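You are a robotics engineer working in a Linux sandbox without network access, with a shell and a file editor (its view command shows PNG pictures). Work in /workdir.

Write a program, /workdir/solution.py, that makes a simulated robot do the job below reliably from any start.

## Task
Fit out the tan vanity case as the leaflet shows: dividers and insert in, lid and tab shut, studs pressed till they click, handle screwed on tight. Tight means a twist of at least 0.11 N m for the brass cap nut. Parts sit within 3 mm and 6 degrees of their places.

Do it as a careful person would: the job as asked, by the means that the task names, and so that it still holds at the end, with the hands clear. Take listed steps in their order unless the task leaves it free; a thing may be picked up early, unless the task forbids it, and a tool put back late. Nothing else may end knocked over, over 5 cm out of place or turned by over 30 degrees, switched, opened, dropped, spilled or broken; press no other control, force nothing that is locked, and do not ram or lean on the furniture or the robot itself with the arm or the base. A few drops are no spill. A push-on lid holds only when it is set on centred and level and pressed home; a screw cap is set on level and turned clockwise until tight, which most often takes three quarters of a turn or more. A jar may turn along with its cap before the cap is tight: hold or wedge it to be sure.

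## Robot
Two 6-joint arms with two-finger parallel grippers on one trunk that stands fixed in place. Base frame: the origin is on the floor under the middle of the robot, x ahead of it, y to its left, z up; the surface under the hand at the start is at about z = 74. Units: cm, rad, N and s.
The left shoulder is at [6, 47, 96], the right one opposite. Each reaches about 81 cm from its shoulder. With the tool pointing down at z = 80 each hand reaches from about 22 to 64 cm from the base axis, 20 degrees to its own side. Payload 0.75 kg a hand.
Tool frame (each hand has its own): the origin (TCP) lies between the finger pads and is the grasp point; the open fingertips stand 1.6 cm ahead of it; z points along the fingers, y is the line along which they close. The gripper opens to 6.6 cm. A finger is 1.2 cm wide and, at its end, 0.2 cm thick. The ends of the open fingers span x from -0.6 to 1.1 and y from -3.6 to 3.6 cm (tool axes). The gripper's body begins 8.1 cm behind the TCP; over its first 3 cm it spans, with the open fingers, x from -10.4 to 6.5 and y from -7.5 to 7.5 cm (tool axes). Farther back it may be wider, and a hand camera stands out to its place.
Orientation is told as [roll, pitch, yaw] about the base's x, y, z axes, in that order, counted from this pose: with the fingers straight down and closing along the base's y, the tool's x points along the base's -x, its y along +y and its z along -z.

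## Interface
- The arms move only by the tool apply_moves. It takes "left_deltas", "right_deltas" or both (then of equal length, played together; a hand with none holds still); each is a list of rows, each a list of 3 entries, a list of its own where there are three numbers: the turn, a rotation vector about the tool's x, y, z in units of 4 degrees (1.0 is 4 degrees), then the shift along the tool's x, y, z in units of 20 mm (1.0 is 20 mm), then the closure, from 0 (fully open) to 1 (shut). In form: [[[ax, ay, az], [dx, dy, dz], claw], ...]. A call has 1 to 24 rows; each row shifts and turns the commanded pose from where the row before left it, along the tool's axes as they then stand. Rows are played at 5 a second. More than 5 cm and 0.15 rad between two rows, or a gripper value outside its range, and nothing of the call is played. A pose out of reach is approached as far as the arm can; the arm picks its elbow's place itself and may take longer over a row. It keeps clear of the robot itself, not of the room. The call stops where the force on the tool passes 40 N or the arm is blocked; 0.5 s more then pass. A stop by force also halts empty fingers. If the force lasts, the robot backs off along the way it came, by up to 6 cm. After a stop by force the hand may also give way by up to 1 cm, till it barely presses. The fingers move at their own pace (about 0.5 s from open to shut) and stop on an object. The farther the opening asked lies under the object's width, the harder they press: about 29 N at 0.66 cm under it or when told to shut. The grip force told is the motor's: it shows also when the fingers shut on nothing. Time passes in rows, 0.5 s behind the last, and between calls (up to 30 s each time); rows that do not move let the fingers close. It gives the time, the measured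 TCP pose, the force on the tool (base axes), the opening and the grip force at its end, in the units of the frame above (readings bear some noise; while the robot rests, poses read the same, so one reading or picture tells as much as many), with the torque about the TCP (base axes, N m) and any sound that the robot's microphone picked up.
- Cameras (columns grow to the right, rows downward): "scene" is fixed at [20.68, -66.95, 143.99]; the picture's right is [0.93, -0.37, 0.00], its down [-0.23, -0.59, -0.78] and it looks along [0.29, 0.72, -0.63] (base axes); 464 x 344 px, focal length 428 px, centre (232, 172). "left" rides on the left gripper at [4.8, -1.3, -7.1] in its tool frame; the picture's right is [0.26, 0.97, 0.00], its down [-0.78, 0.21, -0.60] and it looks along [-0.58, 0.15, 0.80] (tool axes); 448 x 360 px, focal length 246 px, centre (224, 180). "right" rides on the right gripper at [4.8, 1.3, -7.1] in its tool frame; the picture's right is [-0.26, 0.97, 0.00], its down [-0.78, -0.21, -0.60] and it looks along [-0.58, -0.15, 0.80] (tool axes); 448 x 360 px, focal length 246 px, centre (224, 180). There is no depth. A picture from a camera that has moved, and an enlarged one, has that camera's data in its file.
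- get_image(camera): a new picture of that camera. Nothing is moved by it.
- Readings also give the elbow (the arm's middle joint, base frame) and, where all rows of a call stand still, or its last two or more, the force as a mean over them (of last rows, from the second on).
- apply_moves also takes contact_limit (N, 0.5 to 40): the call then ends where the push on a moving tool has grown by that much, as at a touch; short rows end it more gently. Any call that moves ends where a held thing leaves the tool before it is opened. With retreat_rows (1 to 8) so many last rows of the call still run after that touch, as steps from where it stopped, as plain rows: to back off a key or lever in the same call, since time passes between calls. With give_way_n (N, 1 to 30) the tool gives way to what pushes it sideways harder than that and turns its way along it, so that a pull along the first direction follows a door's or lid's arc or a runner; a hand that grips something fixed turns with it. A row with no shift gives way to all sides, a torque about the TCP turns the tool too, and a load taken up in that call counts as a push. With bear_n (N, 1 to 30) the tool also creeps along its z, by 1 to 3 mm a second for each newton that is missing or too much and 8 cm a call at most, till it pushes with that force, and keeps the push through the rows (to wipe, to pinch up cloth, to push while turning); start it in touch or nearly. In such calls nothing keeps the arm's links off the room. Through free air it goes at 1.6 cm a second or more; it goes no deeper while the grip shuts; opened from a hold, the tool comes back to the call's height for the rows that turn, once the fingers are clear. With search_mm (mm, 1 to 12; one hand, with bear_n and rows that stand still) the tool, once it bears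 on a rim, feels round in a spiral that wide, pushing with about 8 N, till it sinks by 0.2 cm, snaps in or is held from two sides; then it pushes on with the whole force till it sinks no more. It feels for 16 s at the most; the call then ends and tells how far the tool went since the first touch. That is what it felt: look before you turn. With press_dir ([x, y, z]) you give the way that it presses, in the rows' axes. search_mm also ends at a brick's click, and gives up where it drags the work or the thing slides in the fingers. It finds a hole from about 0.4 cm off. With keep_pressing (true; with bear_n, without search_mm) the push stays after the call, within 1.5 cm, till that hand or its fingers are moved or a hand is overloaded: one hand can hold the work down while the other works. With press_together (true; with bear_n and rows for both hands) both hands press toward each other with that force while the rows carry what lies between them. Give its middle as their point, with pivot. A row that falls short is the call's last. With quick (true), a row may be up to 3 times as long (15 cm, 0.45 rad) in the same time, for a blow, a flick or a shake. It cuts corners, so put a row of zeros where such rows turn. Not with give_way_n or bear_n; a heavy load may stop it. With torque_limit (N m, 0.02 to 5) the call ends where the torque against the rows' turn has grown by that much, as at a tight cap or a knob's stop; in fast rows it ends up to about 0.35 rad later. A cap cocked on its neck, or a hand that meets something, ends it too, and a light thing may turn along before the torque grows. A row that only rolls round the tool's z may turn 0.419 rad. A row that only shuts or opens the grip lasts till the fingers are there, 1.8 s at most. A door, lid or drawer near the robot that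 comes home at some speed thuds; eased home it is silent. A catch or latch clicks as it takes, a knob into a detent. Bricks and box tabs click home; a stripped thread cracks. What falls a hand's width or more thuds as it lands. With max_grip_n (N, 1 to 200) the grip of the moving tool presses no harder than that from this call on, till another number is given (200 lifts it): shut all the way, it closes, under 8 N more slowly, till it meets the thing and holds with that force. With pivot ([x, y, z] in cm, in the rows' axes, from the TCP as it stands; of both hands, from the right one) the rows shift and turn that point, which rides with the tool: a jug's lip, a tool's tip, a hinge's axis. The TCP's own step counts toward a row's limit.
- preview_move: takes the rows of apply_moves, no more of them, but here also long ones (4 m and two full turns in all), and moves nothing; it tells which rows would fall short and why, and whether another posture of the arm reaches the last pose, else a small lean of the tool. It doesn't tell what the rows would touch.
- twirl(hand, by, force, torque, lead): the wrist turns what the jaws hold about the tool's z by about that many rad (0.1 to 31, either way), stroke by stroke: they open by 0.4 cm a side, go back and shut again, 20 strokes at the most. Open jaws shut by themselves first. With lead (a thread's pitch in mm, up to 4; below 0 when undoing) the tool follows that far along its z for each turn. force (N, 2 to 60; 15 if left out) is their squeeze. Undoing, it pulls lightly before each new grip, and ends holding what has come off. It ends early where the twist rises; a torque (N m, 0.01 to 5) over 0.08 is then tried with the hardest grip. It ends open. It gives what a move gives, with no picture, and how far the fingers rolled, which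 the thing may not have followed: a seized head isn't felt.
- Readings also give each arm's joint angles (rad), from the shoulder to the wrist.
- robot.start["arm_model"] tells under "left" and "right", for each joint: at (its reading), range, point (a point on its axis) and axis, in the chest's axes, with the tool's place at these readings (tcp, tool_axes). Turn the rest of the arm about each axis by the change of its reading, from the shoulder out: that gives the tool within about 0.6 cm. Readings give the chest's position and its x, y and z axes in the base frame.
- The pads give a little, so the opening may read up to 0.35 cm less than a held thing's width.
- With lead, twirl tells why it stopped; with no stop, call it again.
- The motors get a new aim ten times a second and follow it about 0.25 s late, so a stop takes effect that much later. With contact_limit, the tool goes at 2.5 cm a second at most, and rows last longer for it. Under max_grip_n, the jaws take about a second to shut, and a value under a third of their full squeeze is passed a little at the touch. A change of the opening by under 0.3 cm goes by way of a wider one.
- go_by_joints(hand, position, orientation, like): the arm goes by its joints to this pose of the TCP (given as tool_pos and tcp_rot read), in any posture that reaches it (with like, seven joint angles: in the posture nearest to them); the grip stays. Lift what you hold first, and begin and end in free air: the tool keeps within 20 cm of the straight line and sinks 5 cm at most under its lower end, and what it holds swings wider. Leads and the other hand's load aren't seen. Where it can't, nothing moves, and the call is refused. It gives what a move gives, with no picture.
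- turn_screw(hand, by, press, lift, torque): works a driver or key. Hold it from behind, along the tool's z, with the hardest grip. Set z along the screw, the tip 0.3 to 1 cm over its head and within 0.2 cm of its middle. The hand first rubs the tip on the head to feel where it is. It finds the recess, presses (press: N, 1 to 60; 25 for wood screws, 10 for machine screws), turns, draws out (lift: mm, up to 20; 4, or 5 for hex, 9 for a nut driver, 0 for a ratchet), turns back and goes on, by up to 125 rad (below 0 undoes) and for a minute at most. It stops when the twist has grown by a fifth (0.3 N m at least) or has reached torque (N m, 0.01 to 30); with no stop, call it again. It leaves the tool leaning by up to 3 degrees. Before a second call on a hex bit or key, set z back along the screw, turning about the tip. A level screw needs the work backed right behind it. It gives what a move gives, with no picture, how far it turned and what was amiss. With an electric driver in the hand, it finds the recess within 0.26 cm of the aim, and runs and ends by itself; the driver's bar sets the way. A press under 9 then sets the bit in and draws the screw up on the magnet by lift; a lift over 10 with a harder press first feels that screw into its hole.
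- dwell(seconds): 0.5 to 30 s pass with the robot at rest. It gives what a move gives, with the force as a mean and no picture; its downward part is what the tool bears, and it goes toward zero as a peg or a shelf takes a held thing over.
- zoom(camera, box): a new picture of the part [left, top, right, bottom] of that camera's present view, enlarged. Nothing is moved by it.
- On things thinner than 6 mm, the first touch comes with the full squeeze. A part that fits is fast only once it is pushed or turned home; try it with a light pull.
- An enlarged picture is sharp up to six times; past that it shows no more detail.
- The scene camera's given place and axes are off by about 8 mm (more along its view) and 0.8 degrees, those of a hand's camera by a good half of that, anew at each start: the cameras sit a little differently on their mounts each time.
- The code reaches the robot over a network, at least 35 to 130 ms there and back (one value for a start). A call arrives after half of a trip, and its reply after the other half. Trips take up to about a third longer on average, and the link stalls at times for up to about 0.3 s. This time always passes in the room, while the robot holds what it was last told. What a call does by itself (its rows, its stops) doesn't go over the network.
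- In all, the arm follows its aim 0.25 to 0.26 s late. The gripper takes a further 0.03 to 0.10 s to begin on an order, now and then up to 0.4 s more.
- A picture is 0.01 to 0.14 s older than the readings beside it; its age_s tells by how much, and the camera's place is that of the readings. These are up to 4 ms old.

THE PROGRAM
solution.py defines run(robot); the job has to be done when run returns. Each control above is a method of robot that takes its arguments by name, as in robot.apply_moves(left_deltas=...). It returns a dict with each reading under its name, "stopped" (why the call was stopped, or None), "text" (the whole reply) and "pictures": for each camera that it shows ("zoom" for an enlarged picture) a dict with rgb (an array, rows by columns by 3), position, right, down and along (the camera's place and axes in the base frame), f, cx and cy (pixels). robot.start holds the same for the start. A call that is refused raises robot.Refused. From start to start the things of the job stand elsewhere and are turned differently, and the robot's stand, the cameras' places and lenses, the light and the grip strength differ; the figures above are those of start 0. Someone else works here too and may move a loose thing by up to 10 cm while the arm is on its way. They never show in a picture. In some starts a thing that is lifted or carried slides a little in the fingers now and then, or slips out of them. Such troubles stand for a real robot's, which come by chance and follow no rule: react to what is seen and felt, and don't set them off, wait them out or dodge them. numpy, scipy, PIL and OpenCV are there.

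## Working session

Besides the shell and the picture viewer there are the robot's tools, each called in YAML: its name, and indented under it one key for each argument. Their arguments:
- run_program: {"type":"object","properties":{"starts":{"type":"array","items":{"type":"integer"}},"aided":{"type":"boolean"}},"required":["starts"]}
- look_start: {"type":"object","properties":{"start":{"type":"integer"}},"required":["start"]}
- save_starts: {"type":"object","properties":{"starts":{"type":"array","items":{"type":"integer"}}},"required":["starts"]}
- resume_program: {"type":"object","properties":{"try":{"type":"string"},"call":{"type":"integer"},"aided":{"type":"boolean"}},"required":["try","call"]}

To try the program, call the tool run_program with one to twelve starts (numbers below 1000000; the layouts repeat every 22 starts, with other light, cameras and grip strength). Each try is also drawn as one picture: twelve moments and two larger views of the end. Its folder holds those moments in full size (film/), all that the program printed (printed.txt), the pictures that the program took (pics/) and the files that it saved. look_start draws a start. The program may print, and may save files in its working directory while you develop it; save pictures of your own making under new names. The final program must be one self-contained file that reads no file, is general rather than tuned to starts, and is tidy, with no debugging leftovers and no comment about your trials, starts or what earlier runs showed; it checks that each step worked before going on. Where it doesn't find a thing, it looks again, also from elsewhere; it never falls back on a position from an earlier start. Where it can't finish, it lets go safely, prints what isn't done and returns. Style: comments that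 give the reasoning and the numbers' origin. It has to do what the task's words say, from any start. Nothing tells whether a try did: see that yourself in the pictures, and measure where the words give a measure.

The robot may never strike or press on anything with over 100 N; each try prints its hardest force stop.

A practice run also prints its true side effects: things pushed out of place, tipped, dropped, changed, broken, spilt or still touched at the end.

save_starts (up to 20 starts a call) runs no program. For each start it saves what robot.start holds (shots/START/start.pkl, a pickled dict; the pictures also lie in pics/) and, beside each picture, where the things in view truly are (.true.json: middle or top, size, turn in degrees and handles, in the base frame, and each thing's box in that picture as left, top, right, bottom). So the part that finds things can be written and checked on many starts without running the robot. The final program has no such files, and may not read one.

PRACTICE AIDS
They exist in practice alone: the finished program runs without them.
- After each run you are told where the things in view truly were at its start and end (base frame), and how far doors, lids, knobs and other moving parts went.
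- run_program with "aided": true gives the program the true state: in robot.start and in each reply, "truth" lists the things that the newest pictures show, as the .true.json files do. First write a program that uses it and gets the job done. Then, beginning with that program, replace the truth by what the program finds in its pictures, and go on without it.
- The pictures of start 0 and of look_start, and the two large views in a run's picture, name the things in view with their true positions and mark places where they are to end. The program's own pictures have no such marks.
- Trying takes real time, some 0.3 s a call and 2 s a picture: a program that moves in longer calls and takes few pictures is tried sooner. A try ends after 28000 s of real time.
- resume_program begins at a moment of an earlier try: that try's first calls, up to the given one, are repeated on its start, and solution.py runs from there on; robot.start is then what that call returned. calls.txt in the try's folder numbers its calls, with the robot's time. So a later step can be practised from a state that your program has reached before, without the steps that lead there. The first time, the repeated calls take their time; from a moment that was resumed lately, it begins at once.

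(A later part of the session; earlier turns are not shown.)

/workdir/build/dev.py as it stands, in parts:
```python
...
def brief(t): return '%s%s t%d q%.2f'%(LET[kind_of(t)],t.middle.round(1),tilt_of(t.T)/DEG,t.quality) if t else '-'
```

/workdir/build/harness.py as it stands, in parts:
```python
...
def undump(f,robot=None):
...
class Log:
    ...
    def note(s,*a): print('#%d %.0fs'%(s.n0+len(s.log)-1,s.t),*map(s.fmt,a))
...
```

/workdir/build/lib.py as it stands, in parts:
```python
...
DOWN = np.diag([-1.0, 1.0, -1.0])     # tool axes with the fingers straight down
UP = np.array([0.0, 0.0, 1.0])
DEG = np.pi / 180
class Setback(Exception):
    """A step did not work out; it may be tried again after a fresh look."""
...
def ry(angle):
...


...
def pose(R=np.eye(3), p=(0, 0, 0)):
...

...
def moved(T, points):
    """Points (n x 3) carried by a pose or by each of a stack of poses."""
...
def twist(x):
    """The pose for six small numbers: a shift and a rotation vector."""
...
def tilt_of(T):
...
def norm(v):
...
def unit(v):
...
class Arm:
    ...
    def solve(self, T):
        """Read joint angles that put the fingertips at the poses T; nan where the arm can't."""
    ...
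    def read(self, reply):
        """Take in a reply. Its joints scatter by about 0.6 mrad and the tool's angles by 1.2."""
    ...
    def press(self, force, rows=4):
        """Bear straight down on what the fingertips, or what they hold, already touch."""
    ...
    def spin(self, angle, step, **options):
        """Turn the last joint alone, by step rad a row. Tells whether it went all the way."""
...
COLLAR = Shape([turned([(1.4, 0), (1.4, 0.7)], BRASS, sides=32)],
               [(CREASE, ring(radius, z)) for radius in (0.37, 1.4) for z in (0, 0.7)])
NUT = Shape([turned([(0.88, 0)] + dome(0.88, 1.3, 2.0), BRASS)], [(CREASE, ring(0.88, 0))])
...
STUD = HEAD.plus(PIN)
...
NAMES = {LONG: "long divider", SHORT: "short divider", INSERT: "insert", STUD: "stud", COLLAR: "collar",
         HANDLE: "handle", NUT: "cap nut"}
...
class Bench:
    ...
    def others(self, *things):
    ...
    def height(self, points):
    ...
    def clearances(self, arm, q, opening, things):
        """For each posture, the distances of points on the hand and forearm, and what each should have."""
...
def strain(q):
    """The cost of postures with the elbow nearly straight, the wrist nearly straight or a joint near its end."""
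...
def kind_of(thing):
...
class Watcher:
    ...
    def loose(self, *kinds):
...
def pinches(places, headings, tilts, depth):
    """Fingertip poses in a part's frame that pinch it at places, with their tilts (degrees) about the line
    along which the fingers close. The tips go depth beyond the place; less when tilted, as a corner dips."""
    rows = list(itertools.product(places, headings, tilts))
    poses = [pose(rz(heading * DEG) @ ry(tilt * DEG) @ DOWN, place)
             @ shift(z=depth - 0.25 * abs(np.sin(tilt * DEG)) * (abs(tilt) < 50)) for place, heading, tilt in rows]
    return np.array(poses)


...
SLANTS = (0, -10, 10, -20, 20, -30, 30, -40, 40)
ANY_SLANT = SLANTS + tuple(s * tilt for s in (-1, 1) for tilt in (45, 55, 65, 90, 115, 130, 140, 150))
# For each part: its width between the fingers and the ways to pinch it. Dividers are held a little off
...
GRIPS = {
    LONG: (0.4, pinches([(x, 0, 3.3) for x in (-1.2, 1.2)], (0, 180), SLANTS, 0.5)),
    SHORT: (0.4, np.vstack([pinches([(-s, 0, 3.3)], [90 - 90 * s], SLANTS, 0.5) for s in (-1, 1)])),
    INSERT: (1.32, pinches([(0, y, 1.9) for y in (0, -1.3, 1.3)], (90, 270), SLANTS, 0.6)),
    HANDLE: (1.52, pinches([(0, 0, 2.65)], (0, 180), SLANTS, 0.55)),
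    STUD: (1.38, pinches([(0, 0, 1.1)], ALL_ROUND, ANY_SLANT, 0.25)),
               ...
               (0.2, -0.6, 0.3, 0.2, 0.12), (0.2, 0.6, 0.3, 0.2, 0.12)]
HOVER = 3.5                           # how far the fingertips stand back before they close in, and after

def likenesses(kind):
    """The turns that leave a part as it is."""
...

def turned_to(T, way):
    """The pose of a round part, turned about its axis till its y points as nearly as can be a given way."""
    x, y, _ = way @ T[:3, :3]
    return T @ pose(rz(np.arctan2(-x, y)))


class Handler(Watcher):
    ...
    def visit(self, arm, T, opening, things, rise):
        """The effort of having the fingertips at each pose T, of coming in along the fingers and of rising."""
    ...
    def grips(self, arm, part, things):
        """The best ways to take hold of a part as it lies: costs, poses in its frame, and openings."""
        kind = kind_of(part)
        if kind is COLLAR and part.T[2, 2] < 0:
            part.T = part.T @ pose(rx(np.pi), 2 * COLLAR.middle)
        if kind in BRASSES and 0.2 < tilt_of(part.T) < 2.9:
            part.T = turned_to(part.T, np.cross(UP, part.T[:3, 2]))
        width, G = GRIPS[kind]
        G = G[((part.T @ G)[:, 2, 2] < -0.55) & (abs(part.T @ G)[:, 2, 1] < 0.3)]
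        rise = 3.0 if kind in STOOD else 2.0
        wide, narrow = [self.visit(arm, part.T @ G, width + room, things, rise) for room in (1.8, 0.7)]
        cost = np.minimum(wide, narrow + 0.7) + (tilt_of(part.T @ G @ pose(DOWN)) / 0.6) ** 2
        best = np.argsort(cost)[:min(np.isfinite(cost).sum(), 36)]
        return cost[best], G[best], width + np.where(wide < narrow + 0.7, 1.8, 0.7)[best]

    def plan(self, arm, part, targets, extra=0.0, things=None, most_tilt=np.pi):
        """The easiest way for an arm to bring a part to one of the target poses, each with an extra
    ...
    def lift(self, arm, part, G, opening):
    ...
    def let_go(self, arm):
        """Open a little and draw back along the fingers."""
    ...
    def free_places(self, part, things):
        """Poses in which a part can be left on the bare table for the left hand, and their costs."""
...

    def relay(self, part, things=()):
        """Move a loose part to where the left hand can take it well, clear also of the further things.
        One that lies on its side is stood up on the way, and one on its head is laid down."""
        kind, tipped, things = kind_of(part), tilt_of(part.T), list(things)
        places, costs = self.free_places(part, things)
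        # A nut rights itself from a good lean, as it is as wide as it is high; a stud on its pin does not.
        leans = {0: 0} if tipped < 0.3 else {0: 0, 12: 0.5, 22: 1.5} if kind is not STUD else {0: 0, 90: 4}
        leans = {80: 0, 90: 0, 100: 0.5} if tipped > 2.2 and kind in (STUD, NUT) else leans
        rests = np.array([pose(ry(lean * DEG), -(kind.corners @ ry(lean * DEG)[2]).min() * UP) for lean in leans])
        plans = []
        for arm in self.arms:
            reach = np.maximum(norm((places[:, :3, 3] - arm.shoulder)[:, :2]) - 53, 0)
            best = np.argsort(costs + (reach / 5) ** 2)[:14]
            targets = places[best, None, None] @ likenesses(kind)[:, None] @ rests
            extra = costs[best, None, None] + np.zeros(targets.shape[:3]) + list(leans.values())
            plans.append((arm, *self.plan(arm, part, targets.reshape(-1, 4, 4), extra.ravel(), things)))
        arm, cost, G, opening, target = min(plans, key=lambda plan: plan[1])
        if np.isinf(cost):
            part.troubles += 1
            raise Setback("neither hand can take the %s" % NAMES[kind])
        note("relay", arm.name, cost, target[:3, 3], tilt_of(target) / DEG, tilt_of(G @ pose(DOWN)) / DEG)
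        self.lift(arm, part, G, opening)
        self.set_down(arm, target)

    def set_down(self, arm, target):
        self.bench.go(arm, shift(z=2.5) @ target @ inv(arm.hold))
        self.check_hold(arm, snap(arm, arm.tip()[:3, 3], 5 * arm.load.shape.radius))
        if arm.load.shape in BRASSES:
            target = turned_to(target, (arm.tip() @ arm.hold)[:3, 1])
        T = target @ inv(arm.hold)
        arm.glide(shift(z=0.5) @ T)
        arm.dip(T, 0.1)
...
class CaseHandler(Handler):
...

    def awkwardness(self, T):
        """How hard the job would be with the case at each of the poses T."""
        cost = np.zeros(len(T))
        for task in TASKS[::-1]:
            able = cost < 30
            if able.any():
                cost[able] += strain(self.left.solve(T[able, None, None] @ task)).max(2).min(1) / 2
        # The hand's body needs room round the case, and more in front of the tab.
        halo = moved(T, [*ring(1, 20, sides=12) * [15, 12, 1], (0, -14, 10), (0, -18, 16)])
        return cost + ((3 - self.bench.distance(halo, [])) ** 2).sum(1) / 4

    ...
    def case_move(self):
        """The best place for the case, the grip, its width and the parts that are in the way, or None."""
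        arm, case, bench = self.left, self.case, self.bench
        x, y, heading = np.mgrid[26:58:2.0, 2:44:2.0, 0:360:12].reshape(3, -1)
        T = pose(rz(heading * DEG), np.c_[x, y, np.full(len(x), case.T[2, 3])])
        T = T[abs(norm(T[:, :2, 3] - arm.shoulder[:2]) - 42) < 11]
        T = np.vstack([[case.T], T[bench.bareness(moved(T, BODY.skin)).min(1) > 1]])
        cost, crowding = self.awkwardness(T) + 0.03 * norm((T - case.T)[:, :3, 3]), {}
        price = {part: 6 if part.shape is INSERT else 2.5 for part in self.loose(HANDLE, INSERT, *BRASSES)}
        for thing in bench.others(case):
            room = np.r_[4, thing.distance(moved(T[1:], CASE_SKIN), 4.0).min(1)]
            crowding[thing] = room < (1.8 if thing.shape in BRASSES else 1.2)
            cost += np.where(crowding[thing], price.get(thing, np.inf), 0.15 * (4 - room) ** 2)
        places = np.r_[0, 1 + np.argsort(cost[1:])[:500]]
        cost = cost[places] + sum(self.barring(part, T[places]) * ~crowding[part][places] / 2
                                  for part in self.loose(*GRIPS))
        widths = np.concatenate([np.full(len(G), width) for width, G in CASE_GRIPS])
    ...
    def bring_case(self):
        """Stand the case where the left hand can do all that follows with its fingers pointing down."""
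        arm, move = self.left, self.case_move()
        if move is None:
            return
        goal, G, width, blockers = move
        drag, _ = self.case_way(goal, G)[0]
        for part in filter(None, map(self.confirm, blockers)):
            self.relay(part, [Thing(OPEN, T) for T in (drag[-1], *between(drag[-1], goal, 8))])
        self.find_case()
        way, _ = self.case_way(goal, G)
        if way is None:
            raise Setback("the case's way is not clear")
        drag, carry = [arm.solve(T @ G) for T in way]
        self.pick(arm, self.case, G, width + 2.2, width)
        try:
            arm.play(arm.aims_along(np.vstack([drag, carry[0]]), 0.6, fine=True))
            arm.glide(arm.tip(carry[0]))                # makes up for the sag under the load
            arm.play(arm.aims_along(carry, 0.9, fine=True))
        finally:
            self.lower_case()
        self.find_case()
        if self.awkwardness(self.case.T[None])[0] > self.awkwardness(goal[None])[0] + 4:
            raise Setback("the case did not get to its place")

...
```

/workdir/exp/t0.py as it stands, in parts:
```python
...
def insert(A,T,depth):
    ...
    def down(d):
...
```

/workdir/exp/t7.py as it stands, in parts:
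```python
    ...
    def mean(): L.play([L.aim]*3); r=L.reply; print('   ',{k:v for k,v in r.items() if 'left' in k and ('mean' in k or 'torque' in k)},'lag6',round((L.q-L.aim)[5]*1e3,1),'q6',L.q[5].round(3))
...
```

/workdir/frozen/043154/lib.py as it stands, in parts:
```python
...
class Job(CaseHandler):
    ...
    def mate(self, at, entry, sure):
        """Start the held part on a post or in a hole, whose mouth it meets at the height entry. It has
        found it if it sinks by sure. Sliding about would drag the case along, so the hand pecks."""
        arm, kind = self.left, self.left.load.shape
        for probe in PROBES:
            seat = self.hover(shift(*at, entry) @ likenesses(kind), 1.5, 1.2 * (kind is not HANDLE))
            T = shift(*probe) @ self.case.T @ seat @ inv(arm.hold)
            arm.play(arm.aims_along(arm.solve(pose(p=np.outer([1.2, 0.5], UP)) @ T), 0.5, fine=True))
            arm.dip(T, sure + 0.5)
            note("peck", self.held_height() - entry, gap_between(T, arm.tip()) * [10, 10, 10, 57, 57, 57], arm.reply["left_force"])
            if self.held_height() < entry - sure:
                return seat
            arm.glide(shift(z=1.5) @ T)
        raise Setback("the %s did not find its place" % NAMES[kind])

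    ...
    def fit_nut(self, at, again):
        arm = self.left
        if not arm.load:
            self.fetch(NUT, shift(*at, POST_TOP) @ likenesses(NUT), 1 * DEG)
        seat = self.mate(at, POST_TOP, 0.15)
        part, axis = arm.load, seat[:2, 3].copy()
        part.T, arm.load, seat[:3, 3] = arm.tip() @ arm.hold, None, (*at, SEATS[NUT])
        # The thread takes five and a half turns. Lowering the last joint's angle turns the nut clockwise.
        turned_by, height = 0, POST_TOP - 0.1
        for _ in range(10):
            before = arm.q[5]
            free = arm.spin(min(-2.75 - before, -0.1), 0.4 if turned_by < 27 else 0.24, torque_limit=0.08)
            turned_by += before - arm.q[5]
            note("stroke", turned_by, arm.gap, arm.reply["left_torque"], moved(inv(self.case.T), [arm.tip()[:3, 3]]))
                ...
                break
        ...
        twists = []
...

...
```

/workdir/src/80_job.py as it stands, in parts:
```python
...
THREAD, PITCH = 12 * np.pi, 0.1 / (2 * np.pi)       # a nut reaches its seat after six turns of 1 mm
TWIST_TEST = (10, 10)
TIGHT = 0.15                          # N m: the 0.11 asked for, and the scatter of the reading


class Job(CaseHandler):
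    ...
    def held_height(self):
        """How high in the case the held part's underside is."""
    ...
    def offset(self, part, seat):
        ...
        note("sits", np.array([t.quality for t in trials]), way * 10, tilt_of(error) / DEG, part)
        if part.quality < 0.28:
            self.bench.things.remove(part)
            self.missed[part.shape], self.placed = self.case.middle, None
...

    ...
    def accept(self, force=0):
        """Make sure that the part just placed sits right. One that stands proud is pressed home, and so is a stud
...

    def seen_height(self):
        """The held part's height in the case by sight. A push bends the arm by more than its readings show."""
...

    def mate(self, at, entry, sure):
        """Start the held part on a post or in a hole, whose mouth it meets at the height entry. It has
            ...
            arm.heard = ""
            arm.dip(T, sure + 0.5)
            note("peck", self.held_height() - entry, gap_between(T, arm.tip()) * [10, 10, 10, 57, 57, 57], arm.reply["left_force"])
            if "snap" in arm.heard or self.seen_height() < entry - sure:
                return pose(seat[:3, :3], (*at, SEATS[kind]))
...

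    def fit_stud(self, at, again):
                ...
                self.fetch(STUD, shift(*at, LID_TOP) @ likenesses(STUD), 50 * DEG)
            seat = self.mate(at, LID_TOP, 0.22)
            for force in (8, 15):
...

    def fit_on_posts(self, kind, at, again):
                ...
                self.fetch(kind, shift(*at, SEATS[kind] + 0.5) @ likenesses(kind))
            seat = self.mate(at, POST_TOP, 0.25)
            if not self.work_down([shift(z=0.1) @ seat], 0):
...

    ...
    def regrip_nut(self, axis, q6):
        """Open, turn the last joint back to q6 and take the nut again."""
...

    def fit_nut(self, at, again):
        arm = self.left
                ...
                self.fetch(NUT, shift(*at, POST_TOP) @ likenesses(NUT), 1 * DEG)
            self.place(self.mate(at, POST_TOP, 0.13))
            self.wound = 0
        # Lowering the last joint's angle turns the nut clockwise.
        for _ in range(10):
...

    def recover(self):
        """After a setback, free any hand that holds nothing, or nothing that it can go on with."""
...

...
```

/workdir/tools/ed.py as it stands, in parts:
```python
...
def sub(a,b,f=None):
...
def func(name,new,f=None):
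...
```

```bash
cd /workdir; python - <<'E'
import sys; sys.path.insert(0,'/workdir/tools')
from ed import *
sub("* (abs(tilt) < 50)) for place","* (not 50 < abs(tilt) < 110))\n             for place")
sub("for tilt in (45, 55, 65, 90, 115, 130, 140, 150))","for tilt in (45, 55, 65, 90, 115, 130, 140, 150, 170))")
func('relay','''
    def relay(self, part, things=()):
        """Move a loose part to where the left hand can take it well, clear also of the further things. The hand
        can lean by 45 degrees either way, so a part on its side is stood up, and one on its head is laid down.
        Where there is no room for that, it is only moved."""
        kind, things = kind_of(part), list(things)
        places, costs = self.free_places(part, things)
        leans = LEANS[kind] if kind in LEANS and tilt_of(part.T) > 0.3 else {0: 0}
        plans = []
        for arm in self.arms:
            reach = np.maximum(norm((places[:, :3, 3] - arm.shoulder)[:, :2]) - 53, 0)
            best = np.argsort(costs + (reach / 5) ** 2)[:20 * len(leans):len(leans)]
            targets, extras = [], []
            for lean, price in leans.items():
                T = (places[best, None] @ likenesses(kind)).reshape(-1, 4, 4)
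                targets.append(T @ resting(kind, lean))
                extras.append(np.repeat(costs[best], len(T) // len(best)) + price)
                if lean > 45:         # there must be room for the slanting grip that comes next
                    rest, G = resting(kind, 90 * round(lean / 90)), GRIPS[kind][1]
                    G = G[from_above(rest @ G) & (abs(tilt_of(rest) - tilt_of(G @ pose(DOWN)) - 45 * DEG) < 0.1)]
                    extras[-1] += self.visit(self.left, T[:, None] @ rest @ G[:4], 3.0,
                                             self.bench.others(part) + things, 2.0).min(1)
            plans.append((arm, *self.plan(arm, part, np.vstack(targets), np.concatenate(extras), things)))
        arm, cost, G, opening, target = min(plans, key=lambda plan: plan[1])
        if np.isinf(cost):
            raise Setback("neither hand can take the %s" % NAMES[kind])
        note("relay", arm.name, cost, target[:3, 3], tilt_of(target) / DEG, tilt_of(G @ pose(DOWN)) / DEG)
        self.lift(arm, part, G, opening)
        self.set_down(arm, target)
        part.troubles = 0
''')
sub('''def turned_to(T, way):''','''def resting(kind, lean):
    """The pose of a part that touches the ground under it, tipped by so many degrees."""
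    return pose(ry(lean * DEG), -(kind.corners @ ry(lean * DEG)[2]).min() * UP)


def from_above(T):
    """Whether the fingers point well down, with both tips at about the same height."""
    return (T[..., 2, 2] < -0.55) & (abs(T[..., 2, 1]) < 0.3)


def turned_to(T, way):''')
sub("G = G[((part.T @ G)[:, 2, 2] < -0.55) & (abs(part.T @ G)[:, 2, 1] < 0.3)]","G = G[from_above(part.T @ G)]")
sub('''HOVER = 3.5 ''','''# The leans at which a tipped part may be let go, and their costs. A nut or collar rights itself from a good lean;
# a stud on its pin does not. Beyond 114 degrees a stud rolls onto its head.
LEANS = {STUD: {0: 0, 90: 9, 105: 10, 165: 22}, NUT: {0: 0, 12: 0.5, 22: 1.5, 90: 9}, COLLAR: {0: 0, 20: 1}}
HOVER = 3.5 ''')
E
tools/mk; cat tools/fk; cat build/harness.py; ls build tools
```

```text
#!/bin/bash
cd /workdir; tools/mk; cd build; export OMP_NUM_THREADS=1 OPENBLAS_NUM_THREADS=1
a=; b=; for s in "$@"; do f=$(ls /workdir/runs/*_start$s/ck_00[78]?.pkl | sort -t/ -k4,4r -k5,5 | head -1); t="$a $f"; a=$b; b=$t; done
CK="$a" python - <../tools/fake.py & CK="$b" python - <../tools/fake.py; wait
"""Development wrapper: logs calls, compares estimates with the truth, saves checkpoints."""
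import pickle,sys,traceback,time,os
import numpy as np, lib
from lib import *
def _reg():
    r={k:v for k,v in vars(lib).items() if isinstance(v,lib.Shape)}; r.update({'STOOD%d'%i:v for i,v in enumerate(lib.STOOD.values())}); return r
def dump(o,f):
    ids={id(v):k for k,v in _reg().items()}
    class P(pickle.Pickler):
        def persistent_id(s,x): return 'robot' if isinstance(x,Log) else ids.get(id(x))
    with open(f,'wb') as h: P(h).dump(o)
def undump(f,robot=None):
    r=_reg(); r['robot']=robot
    class U(pickle.Unpickler):
        def persistent_load(s,k): return r[k]
    return U(open(f,'rb')).load()
LET={STUD:'S',NUT:'N',COLLAR:'C',LONG:'Lo',SHORT:'Sh',INSERT:'In',HANDLE:'Ha',OPEN:'Ca',AJAR:'Ca',SHUT:'Ca'}
TRUE={'S':('corner stud',.85),'N':('cap nut',1),'C':('collar',.35),'Lo':('long divider',2.2),'Sh':('short divider',2.2),'In':('insert',1.3),'Ha':('leather handle',1.5),'Ca':('vanity case',3.9)}
class Log:
    def __init__(s, robot):
        s.robot = robot; s.start = robot.start; s.Refused = robot.Refused; s.n0=0
        s.log = [('start', {}, s.strip(robot.start))]; s.truth=robot.start.get('truth'); s.t=0
    def strip(s, r):
        r = dict(r); r['pictures'] = {k: {a: b for a, b in v.items() if a != 'rgb'} for k, v in r.get('pictures', {}).items()}
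        return r
    def __getattr__(s, n):
        if n.startswith('__'): raise AttributeError(n)
        def f(**k):
            r = getattr(s.robot, n)(**k); s.log.append((n, k, s.strip(r))); s.truth=r.get('truth') or s.truth; s.t=r.get('time',s.t)
            if r.get('stopped') or r.get('heard'): s.note('!!',r.get('stopped') or '',r.get('heard') or '')
            return r
        return f
    def fmt(s,a):
        if isinstance(a,lib.Thing):
            k=LET.get(kind_of(a),'?'); n,h=TRUE.get(k,('??',0)); c=moved(a.T,[[0,0,h]])[0]; o='%s%s y%.1f t%.0f'%(k,s.fmt(c),yaw_of(a.T)/DEG,tilt_of(a.T)/DEG)
            l=[t for t in s.truth or [] if t['name'].endswith(n)]
            if l:
                t=min(l,key=lambda t:norm(c-t['centre'])); o+=' (true %s y%s t%s)'%(s.fmt(np.array(t['centre'])),t.get('yaw',''),t.get('tilt',''))
            return o
        if isinstance(a,np.ndarray): return '['+' '.join(('%.2f'%x).rstrip('0').rstrip('.') for x in a.ravel())+']'
        return '%.2f'%a if isinstance(a,float) else str(a)
    def note(s,*a): print('#%d %.0fs'%(s.n0+len(s.log)-1,s.t),*map(s.fmt,a))
def main(robot,body):
    L=Log(robot); out=sys.stdout; sys.stdout=open('out.txt','w',buffering=1); lib.note=L.note
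    def checkpoint(job,tag):
        n=L.n0+len(L.log)-1; dump((job,L.start),'ck_%04d.pkl'%n); L.note('=====',tag,'cpu %.0f'%time.process_time()); pickle.dump(L.log,open('log.pkl','wb'))
    lib.checkpoint=checkpoint
    ch=lib.Handler.check_hold
    def check_hold(job,arm,view):
        dump((view,job.bench.things,L.truth,job.case),'hold_%04d.pkl'%(L.n0+len(L.log)-1)); return ch(job,arm,view)
    lib.Handler.check_hold=check_hold
    try: body(L)
    except Exception: print(traceback.format_exc()[-1800:])
    finally: L.note('end cpu %.0f'%time.process_time()); pickle.dump(L.log,open('log.pkl','wb')); sys.stdout=out
def resume(L,f):
    job,L.start=undump(f,L); L.n0=int(f[-8:-4]); return job
def job(robot,skip=(),only=None,ck=None,first=None,last=None,tries=3,go_on=True,pre=None,post=None):
    lib.cv2.setNumThreads(1)
    def body(L):
        if ck:
            f=ck
            if not isinstance(ck,str):   # several candidates: the one whose arm stands as this robot's
                q=np.array(robot.start['left_joint angles'])[JOINTS]; f=min(ck,key=lambda f:abs(undump('/workdir/runs/'+f)[0].left.q-q).max())
            J=resume(L,'/workdir/runs/'+f); k0=J.at if first is None else first
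        else: J=lib.Job(L); k0=0
        if pre: pre(J)
        for k,(name,step) in enumerate(J.steps()):
            if k<k0 or k in skip or (last is not None and k>last): continue
            J.at=k
            if k: lib.checkpoint(J,'%d %s'%(k,name))
            if not J.attempt(name,step,tries):
                L.note('FAILED',name)
                if k in (0,1,5) or not go_on: break
                if not J.attempt('hands',lambda again:J.empty_hands(),2): break
        J.at=99; lib.checkpoint(J,'end'); J.attempt('hands',lambda again:J.empty_hands(),2)
        if post: post(J,L)
    main(robot,body)

def leftovers(J,L):
    for k,p in enumerate(J.loose(*BRASSES)[:3]):
        if p in J.bench.things and p.middle[1]<-10 and tilt_of(p.T)>.5:
            views=J.bench.inspect(J.use(J.nearer(p.middle)),p); dump((views,J.bench.things,p,L.truth),'left_%d.pkl'%k)
build:
dev.py
harness.py
lib.py

tools:
br.py
cm.py
dev
ed.py
fake.py
fk
lay.py
lg.py
mk
mont.py
o
out
pk.py
plan.py
pn.py
ser.py
stock.py
sum
tw.py
```

```bash
cd /workdir; python tools/tw.py 031 2>&1 | cut -c1-190 | head -40; sed -n '/def dip/,$p' src/10_arm.py; grep -h "stroke" runs/031_start0/out.txt | cut -c1-120 | head -9
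```

```text
-- 031_start0
    #824 1420s stroke 37.98 1.62 [0.04, -0.04, 0.18] [-5.68 -0.13 10.91]
#837 1433s 0 [0.19 0.2 0.17 0.18 0.17 0.18 0.21] 1.59 [2.3, -2.9, -0.7]                hand -27 nut -26 case -17 dz 0.00/-0.03
#853 1448s 10 [0 0.03 0.03 0.13 0.13 0.11 0.19] 1.59 [0.0, 0.6, 9.9]                   hand -27 nut -13 case 0 dz -0.05/-0.05
#869 1464s 18 [0.1 0.16 0.13 0.04 0.19 0.18 0.19] 1.59 [-0.3, -0.4, 15.2]              hand -27 nut -1 case 0 dz -0.05/-0.20
    #1001 1703s stroke 37.98 1.59 [-0.01, -0.17, 0.09] [6.28 0.4 10.89]
#1014 1715s 0 [0.17 0.19 0.19 0.21 0.19 0.21 0.13] 1.59 [-3.1, 1.9, -5.8]               hand -27 nut -25 case -24 dz 0.00/0.00
#1028 1728s 10 [0.25 0.28 0.27 0.24 0.25 0.22 0.13] 1.70 [0.1, 1.1, 7.7]                hand -27 nut -5 case 0 dz -0.06/-0.19
#1044 1743s 18 [0.12 0.06 0.09 -0.02 0.15 0.16 0.24] 1.57 [3.8, -0.5, 11.4]             hand -26 nut -4 case 0 dz -0.08/-0.21
-- 031_start1
    #868 1498s stroke 37.98 1.63 [0.02, 0.25, -0.08] [-6.52 -0.18 10.79]
#882 1510s 10 [0.08 0.13 0.18 0.17 0.2 0.23 0.22] 1.63 [-0.3, 1.2, 11.8]               hand -26 nut -6 case 0 dz -0.02/-0.09
#898 1524s 10 [0.29 0.29 0.25 0.3 0.29 0.25 0.19] 1.63 [-0.5, 0.9, 9.8]                hand -26 nut -6 case 0 dz -0.04/-0.14
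#913 1538s 10 [0.15 0.12 0.12 0.12 0.12 0.12 0.28] 1.56 [3.7, -2.1, 7.2]               hand -25 nut -1 case 0 dz -0.03/-0.19
    #1026 1712s stroke 37.99 1.60 [0.06, 0.1, 0.03] [5.95 -0.45 10.91]
#1040 1724s 10 [0.05 0.1 0.12 0.18 0.15 0.25 0.2] 1.63 [5.1, -2.8, 13.0]                hand -26 nut -21 case 0 dz -0.03/-0.05
#1055 1738s 10 [0.23 0.29 0.33 0.16 0.2 0.3 0.44] 1.60 [5.0, -3.7, 15.0]                hand -25 nut -17 case 0 dz -0.04/-0.04
#1069 1750s 10 [0.14 0.21 0.2 0.2 0.27 0.28 0.29] 1.60 [-1.7, 0.5, 10.8]                hand -26 nut -26 case 0 dz -0.10/0.00
-- 31_start11
    #499 780s stroke 37.83 1.58 [-0.08, -0.11, -0.15] [-6.59 -0.16 10.9]
#514 794s 6 [0.2 0.19 0.24 0.21 0.23 0.05 0.17] 1.62 [3.3, -0.8, 7.4]                 hand -25 nut -5 case 0 dz -0.03/-0.02
#529 807s 12 [0.27 0.02 0.17 0.1 0.28 0.22 0.23] 1.55 [2.0, 0.4, 12.0]                hand -26 nut -1 case 0 dz -0.02/-0.03
#544 821s 20 [0.21 0.23 0.27 0.39 0.26 0.37 0.37] 1.55 [2.9, -0.4, 15.4]              hand -25 nut -7 case 0 dz -0.04/-0.18
    #637 988s stroke 37.66 1.66 [0.05, -0.11, -0.02] [5.92 0.19 10.83]
#652 1002s 6 [0.12 0.12 0.13 0.16 0.11 0.18 0.22] 1.66 [2.0, -1.8, 7.9]                hand -26 nut -7 case 0 dz -0.01/-0.09
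#664 1012s 12 [0.17 0.11 0.12 0.06 0.01 0.08 0.08] 1.58 [2.1, -2.9, 9.6]               hand -27 nut -4 case 0 dz -0.01/-0.18
#679 1026s 20 [0.14 0.14 0.08 0.1 0.06 -0.04 0.14] 1.58 [2.6, -2.4, 13.9]              hand -27 nut 0 case 0 dz -0.03/-0.38
-- 031_start2
    #948 1572s stroke 37.83 1.63 [0.04, 0.16, -0.13] [-6.31 -0.18 11.02]
#963 1585s 15 [0.2 0.18 0.21 0.25 0.29 0.31 0.24] 1.67 [-2.7, 1.9, 11.1]               hand -26 nut -12 case -1 dz -0.05/-0.17
#977 1598s 15 [0.07 0.11 0.11 0.25 0.28 0.32 0.22] 1.63 [8.6, -1.9, 14.0]              hand -25 nut -1 case 0 dz -0.08/-0.26
#993 1613s 15 [0.02 0.1 0.08 0.19 0.35 0.29 0.27] 1.63 [7.8, -2.7, 13.6]               hand -25 nut -2 case 0 dz -0.05/-0.35
    #1071 1742s stroke 37.98 1.60 [0.1, 0.32, 0.1] [5.75 -0.46 10.94]
#1085 1755s 15 [0.13 0.12 0.17 0.17 0.16 0.1 0.14] 1.63 [3.6, -1.0, 14.0]               hand -26 nut -14 case 0 dz -0.05/-0.10
#1100 1769s 15 [0.18 0.16 0.01 0.26 0.27 0.33 0.39] 1.56 [1.1, -0.4, 14.4]              hand -25 nut -11 case -1 dz -0.05/-0.05
#1116 1784s 15 [0.17 0.19 0.12 -0.01 0.05 -0 0.02] 0.00 [-1.0, 0.7, -0.7]               hand -23 nut 2 case 3 dz -0.05/-1.03
-- 031_start3
    #831 1366s stroke 37.94 1.62 [-0.14, -0.2, -0.09] [-6.08 -0.41 10.89]
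#847 1380s 6 [0.22 0.27 0.29 0.3 0.25 0.23 0.39] 1.59 [-2.2, -1.4, 10.1]               hand -25 nut -8 case 0 dz -0.04/-0.07
#860 1392s 12 [0.11 0.11 0.02 0.06 0 0.17 0.23] 1.57 [2.1, -0.5, 8.6]                  hand -25 nut 0 case 0 dz -0.03/-0.22
    def dip(self, T, depth):
        """From a few mm above the pose T, sink through it and on by depth. Only the shoulder turns, so the
        fingertips keep to one arc however it jerks; the wrist first sets them on the arc that meets T."""
        for attempt in range(7):
            swing = self.jacobian()[:, 1]
            height = np.clip(self.tip()[2, 3] - T[2, 3], 0.2, 0.7)
            start = shift(*swing[:3] / swing[2] * height) @ T
            if norm(gap_between(self.tip(), start) * [1, 1, 0.3, 0, 0, 3]) < 0.03 + 0.005 * attempt:
                break
            self.close_in(start, attempt + 1)
        note("dip", attempt, height, gap_between(start, self.tip()) * [10, 10, 10, 57, 57, 57])
        aim, self.slack[1] = self.aim.copy(), 1
        aim[1] = self.aim_for(self.q, self.slack)[1] - (height + depth) / swing[2]
        self.play(np.linspace(self.aim, aim, 6)[1:])

    def press(self, force, rows=4):
        """Bear straight down on what the fingertips, or what they hold, already touch."""
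        yielding = -force * self.jacobian()[2] / 100 / STIFFNESS
        self.slack = np.sign(yielding) * (abs(yielding) > 2e-3)
        self.play(np.linspace(self.aim, self.aim_for(self.q, self.slack) + yielding, rows + 1)[1:])

    def spin(self, angle, step, **options):
        """Turn the last joint alone, by step rad a row. Tells whether it went all the way."""
        count = min(int(abs(angle) / step) + 1, 24)
        units = round(angle / count / (4 * DEG), 2)
        rows = [[[0, 0, float(self.sense * units)], [0, 0, 0], 1 - self.opening / WIDEST]] * count
        self.aim[5] += count * units * 4 * DEG
        self.command = self.command @ pose(rz(self.sense * count * units * 4 * DEG))
        return self.call(rows, **options)

    def grip(self, opening, **options):
        self.opening = opening
        self.play(self.aim, **options)
        return self.gap


def densify(path, step=0.02):
    """The same joint path with no gap over step rad."""
    parts = [np.linspace(a, b, int(abs(b - a).max() / step) + 2)[1:] for a, b in zip(path, path[1:])]
    return np.vstack([path[:1]] + parts)


def between(A, B, step=0.7):
    """Poses along the straight way from A to B."""
    spin, way = turn_vector(B[:3, :3] @ A[:3, :3].T), (B - A)[:3, 3]
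    share = np.linspace(0, 1, int(max(norm(way), 12 * norm(spin)) / step) + 2)[:, None]
    return pose(turn(share * spin) @ A[:3, :3], A[:3, 3] + share * way)


def told_camera(picture):
    u, _, v = np.linalg.svd(np.c_[picture["right"], picture["down"], picture["along"]])
    return pose(u @ v, picture["position"])
#778 1339s stroke 0.99 1.67 [-0.12, -0.09, 0.05] [-6.13 -0.25 11.24]
#786 1354s stroke 6.49 1.70 [-0.03, -0.09, 0.03] [-6 -0.16 11.38]
#793 1365s stroke 11.96 1.67 [0.21, 0.13, 0.0] [-6.14 -0.36 11.42]
#799 1376s stroke 17.45 1.67 [-0.08, -0.07, 0.0] [-6.06 -0.19 11.18]
#806 1388s stroke 22.92 1.59 [0.26, 0.02, 0.0] [-6.12 -0.18 11.06]
#812 1399s stroke 28.39 1.59 [0.08, -0.14, 0.01] [-6.08 -0.22 10.91]
#819 1411s stroke 33.89 1.59 [0.04, -0.14, 0.05] [-6.07 -0.27 10.94]
#824 1420s stroke 37.98 1.62 [0.04, -0.04, 0.18] [-5.68 -0.13 10.91]
#950 1616s stroke 2.00 1.59 [0.04, 0.14, -0.02] [6.08 -0.35 11.22]
```

```bash
cd /workdir; python - <<'E'
import sys; sys.path.insert(0,'/workdir/tools')
from ed import *
func('seen_height','')
sub('self.seen_height() < entry - sure','self.held_height() < entry - sure')
sub('self.mate(at, LID_TOP, 0.22)','self.mate(at, LID_TOP, 0.28)')
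sub('self.mate(at, POST_TOP, 0.25)','self.mate(at, POST_TOP, 0.3)')
sub('self.mate(at, POST_TOP, 0.13)','self.mate(at, POST_TOP, 0.15)')
sub('arm.dip(T, sure + 0.5)','arm.dip(T, sure + 0.47)')
sub('''TWIST_TEST = (10, 10)
TIGHT = 0.15                          # N m: the 0.11 asked for, and the scatter of the reading
''','''# Twists in N m. A nut that runs free reads 0.02, and readings scatter by as much again, so TIGHT makes sure of the
# 0.11 asked for. FIRM is aimed at; not far beyond it the fingers slip.
TIGHT, FIRM = 0.15, 0.2
''')
sub('''        if part.quality < 0.28:
''','''        if part.quality < (0.18 if part.shape is NUT else 0.28):      # a seated nut's sides mirror the leather
''')
s=open('/workdir/src/80_job.py').read()
a=s.index("        # Lowering the last joint's angle turns the nut clockwise."); b=s.index("    def recover(self)")
s=s[:a]+'''        try:
            self.screw_down(at)
        finally:
            self.let_go(arm)
        self.accept()

'''+s[b:]
s=s.replace('''    def fit_nut(self, at, again):''','''    def tighten(self):
        """Turn the nut on in small steps till it resists firmly, and tell the greatest mean of three readings of
        its twist. The case would turn along at about 0.17 N m, so the hand bears down on it."""
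        arm, twists = self.left, [0, 0]
        arm.press(8)
        while len(twists) < 10 and np.mean(twists[-3:]) < FIRM:
            arm.spin(-0.07, 0.08)
            twists.append(arm.reply["left_torque"] @ -arm.command[:3, 2])
        note("twists", 8, np.array(twists[2:]), arm.gap, arm.reply["left_force"])
        return np.convolve(twists, np.ones(3) / 3).max()

    def screw_down(self, at):
        """Run the held nut down its post, stroke by stroke, and tighten it. Lowering the last joint's angle turns
        it clockwise."""
        arm, twists = self.left, []
        for _ in range(22):
            if self.wound < THREAD - 0.4:
                before = arm.q[5]
                arm.spin(-np.clip(THREAD + 0.1 - self.wound, 0.1, max(before + 2.75, 0.1)), 0.4, torque_limit=0.08)
                self.wound += before - arm.q[5]
                note("stroke", self.wound, arm.gap, arm.reply["left_torque"], moved(inv(self.case.T), [arm.tip()[:3, 3]]))
            elif (twist := self.tighten()) < TIGHT / 2:
                self.wound -= 1       # it still runs free, so it has not followed all the turns
            else:
                twists.append(twist)
                if twist > FIRM or len(twists) > 2 and max(twists) > TIGHT:
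                    return
                if len(twists) > 3:
                    break
            self.regrip_nut(at, 2.75 if self.wound < THREAD - 0.4 else max(arm.q[5], -1.5))
        raise Setback("the cap nut did not get tight")

    def fit_nut(self, at, again):''')
s=s.replace("(twist := self.tighten())","(felt := self.tighten())").replace("twists.append(twist)","twists.append(felt)").replace("if twist > FIRM","if felt > FIRM")
open('/workdir/src/80_job.py','w').write(s)
sub('''    def awkwardness(self, T):
        """How hard the job would be with the case at each of the poses T."""
        cost = np.zeros(len(T))
''','''    def awkwardness(self, T, margin=0.8):
        """How hard the job would be with the case at each of the poses T, or that margin farther away."""
        cost, far = np.zeros(len(T)), pose(p=margin * unit((T[:, :3, 3] - self.left.shoulder) * [1, 1, 0])) @ T
''')
sub("strain(self.left.solve(T[able, None, None] @ task))","strain(self.left.solve(far[able, None, None] @ task))")
sub("if self.awkwardness(self.case.T[None])[0] > self.awkwardness(goal[None])[0] + 4:","if self.awkwardness(self.case.T[None], 0.2)[0] > self.awkwardness(goal[None])[0] + 4:")
sub("price = {part: 6 if part.shape is INSERT else 2.5 for part in self.loose(HANDLE, INSERT, *BRASSES)}","price = {part: 2.5 + 3.5 * (part.shape is INSERT) + 8 * part.troubles\n                 for part in self.loose(HANDLE, INSERT, *BRASSES)}")
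E
cat tools/fake.py; time tools/fk 2 11 4 1
```

```text
# kinematic stand-in with believing "perception": catches coding errors and planner dead ends. usage: fake.py ckfile... ; env V=1 for notes
from dev import *
import harness, traceback
class Fake:
    class Refused(Exception): pass
    def __init__(s,J,start):
        s.J,s.start,s.t,s.n=J,start,0,0; s.r=dict(J.left.reply); s.r.update({k:v for k,v in J.right.reply.items() if k.startswith('right')}); s.cmd={a.name:a.command.copy() for a in J.arms}; s.q={a.name:a.q.copy() for a in J.arms}; s.gap={a.name:a.gap for a in J.arms}; s.shut={a.name:False for a in J.arms}; s.turned=0
        for a in J.arms: a.robot=s
    def apply_moves(s,**k):
        s.n+=1; s.r['stopped']=None; s.r['text']=''
        for A in s.J.arms:
            h=A.name
            if h+'_deltas' not in k: continue
            assert 1<=len(k[h+'_deltas'])<=24
            for a,t,c in k[h+'_deltas']:
                assert norm(t)*2<=5 and norm(a)*4*DEG<=(0.15 if any(a[:2]) or any(t) else .419) and 0<=c<=1,(a,t,c)
                s.cmd[h]=s.cmd[h]@pose(turn(np.array(a)*4*DEG),np.array(t)*2); q=A.unchain(s.cmd[h]); assert not np.isnan(q).any()
                assert abs(q-s.q[h]).max()<1.5,('jump',q,s.q[h])
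                s.q[h]=np.clip(s.q[h],2*q-A.aim_for(q,np.ones(6)),2*q-A.aim_for(q,-np.ones(6))); s.t+=.2
                if 'torque_limit' in k:
                    s.turned+=abs(a[2])*4*DEG
                    if s.turned>37.8: s.turned=0; s.r['stopped']='torque'; s.cmd[h]=A.chain(s.q[h])[2]; break
            tip=A.tip(s.q[h])[:3,3]
            if c<1: s.gap[h]=6.6*(1-c)
            elif not s.shut[h]:
                t=min((t for t in s.J.bench.things if t.shape is not SEAT),key=lambda t:t.distance(tip[None])[0]-.9*(t.shape is NUT))
                s.gap[h]=2.9 if k.get('max_grip_n',200)<50 else 0 if len(k[h+'_deltas'])>1 else (1.4 if tip[2]>86 else .5) if t is s.J.case else GRIPS[kind_of(t)][0]-.1
            s.shut[h]=c==1
            T=A.chain(s.q[h])[2]; s.r.update({h+'_tool_pos':T[:3,3],h+'_tcp_rot':Rotation.from_matrix(T[:3,:3]@DOWN).as_euler('xyz'),h+'_joint angles':np.insert(s.q[h],2,0),h+'_opening':s.gap[h],h+'_torque':[0,0,.2]})
        s.t+=.65; s.r['time']=s.t; s.r['heard']='click snap'; return dict(s.r)
    def get_image(s,camera,box=None):
        A=s.J.arms[camera=='right']; C=A.chain(s.q[camera])[2]@A.told_mount; p=dict(s.start['pictures'][camera],right=C[:3,0],down=C[:3,1],along=C[:3,2],position=C[:3,3]); s.t+=.3
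        return {'pictures':{camera:p,'zoom':p}}
    zoom=get_image
def believe(t,views,others,spread,reach=.5,hands=True):
    assert len(spread)==6 and len(views); c=J.case; ang=-turn_vector((inv(c.T)@t.T)[:3,:3])[0]; lid=LID_OPEN*(c.shape is OPEN)
    if t.shape is OPEN and c.shape is not OPEN: return .1
    if t.shape is BARE_LID: return .6-.2*abs(ang-lid)
    if t.shape is TAB: return .6-.2*abs((ang-lid-TAB_OPEN*(c.shape is not SHUT)+np.pi)%(2*np.pi)-np.pi)
    return .6
lib.fit=believe; lib.Watcher.count_brass=lambda s,v,b:None
L=harness.Log.__new__(harness.Log); L.truth=None; L.log=[0]; L.n0=L.t=0
for f in os.environ['CK'].split():
    J,start=undump(f); J.placed=None; F=Fake(J,start); ev=[]; t0=time.time()
    lib.note=L.note if os.environ.get('V') else lambda *a:ev.append('%s%.0f'%(a[1][0],a[2]) if a[0]=='relay' else '%.0f'%a[1] if a[0]=='fetch' else '')
    for name,step in list(J.steps())[J.at:]:
        ev.append(name.split()[-1][:4] if name[:3]=='the' else name[:4])
        if not J.attempt(name,step,1):
            for a in J.arms: a.robot=None
            dump((J,start),'/workdir/tmp/fk_%s_%s.pkl'%(f.split('/')[-2].split('start')[1],name.replace(' ','')))
            for a in J.arms: a.robot=F
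            J.attempt('hands',lambda again:J.empty_hands(),1)
    J.empty_hands(); print(f.split('/')[-2],' '.join(filter(None,ev)),'| %.0f s, cpu %.0f'%(F.t,time.time()-t0))
collar 2: neither hand can take the collar
031_start11 divi 2 divi 2 inse 0 lid tab stud 0 stud 1 stud 2 stud 3 coll 0 coll inf hand 0 cap  0 cap  0 | 775 s, cpu 9
stud 4: no loose stud was found
031_start1 stan l0 divi 2 divi 2 inse 0 lid tab stud 0 stud 0 stud inf r1 0 stud coll 0 coll inf r9 1 hand 0 cap  0 cap  inf l6 1 | 1111 s, cpu 15
031_start2 stan divi 2 divi 2 inse 0 lid tab stud 1 stud 0 stud 0 stud inf l12 6 coll 3 coll 8 r2 1 hand 0 cap  inf r1 0 cap  inf r4 0 | 1058 s, cpu 14
the long divider: neither hand can take the long divider
031_start4 stan l1 divi inf divi 1 inse 0 lid tab stud 3 stud 3 stud inf r1 0 stud inf r2 0 coll inf r4 1 coll inf r2 1 hand 0 cap  inf r0 0 cap  inf r2 0 | 1171 s, cpu 25
real	0m39.828s
user	1m3.567s
sys	0m0.798s
```

```bash
cd /workdir/build; python - <<'E'
from dev import *
J,_=undump('/workdir/tmp/fk_11_collar2.pkl'); p=J.loose(COLLAR)[0]; print(brief(p),p.T[2,3],J.case.T[:3,3]); A=J.left
w,G=GRIPS[COLLAR]; G=G[tilt_of(G@pose(DOWN))<.1]; q=A.solve(p.T@G); ok=np.isfinite(strain(q)); d,w=J.bench.clearances(A,q[ok],3.5,J.bench.others(p)); print(((d+.3)/(w+.3)).min(1),((d+.3)/(w+.3)).argmin(1),(p.T@G)[ok,2,3])
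E
grep -h "confirm.*C\[" ../runs/031_start11/out.txt
```

```text
C[54.7 25.8 73.4] t0 q0.60 73.04661421260528 [43.33 23.45 73.97]
[-1.25 -1.26 -1.26 -1.26 -1.24 -1.23 -1.25 -1.26 -1.26 -1.26 -1.24 -1.23] [31 31 33 33 33  3  3  3  1  1  1 31] [73.22 73.22 73.22 73.22 73.22 73.22 73.22 73.22 73.22 73.22 73.22 73.22]
#338 546s confirm 0.64 C[52.39 36.31 74.4] y-149.6 t0 (true [52.6 36.4 74.3] y148.0 t0)
#367 585s confirm 0.08 C[54.92 25.49 73.48] y-40.8 t1 (true [54.8 24.6 74.3] y-155.0 t0)
```

```bash
cd /workdir; tools/dev "tries=4"; cat solution.py
```

```text
/workdir/frozen/055819
import os,sys
for k in ('OMP_NUM_THREADS','OPENBLAS_NUM_THREADS','MKL_NUM_THREADS'): os.environ[k]='1'
sys.path.insert(0,'/workdir/frozen/055819')
import harness
S=int(os.getcwd().split("start")[-1].split("_")[0]) if "start" in os.getcwd() else -1
def run(robot): harness.job(robot,tries=4)
```

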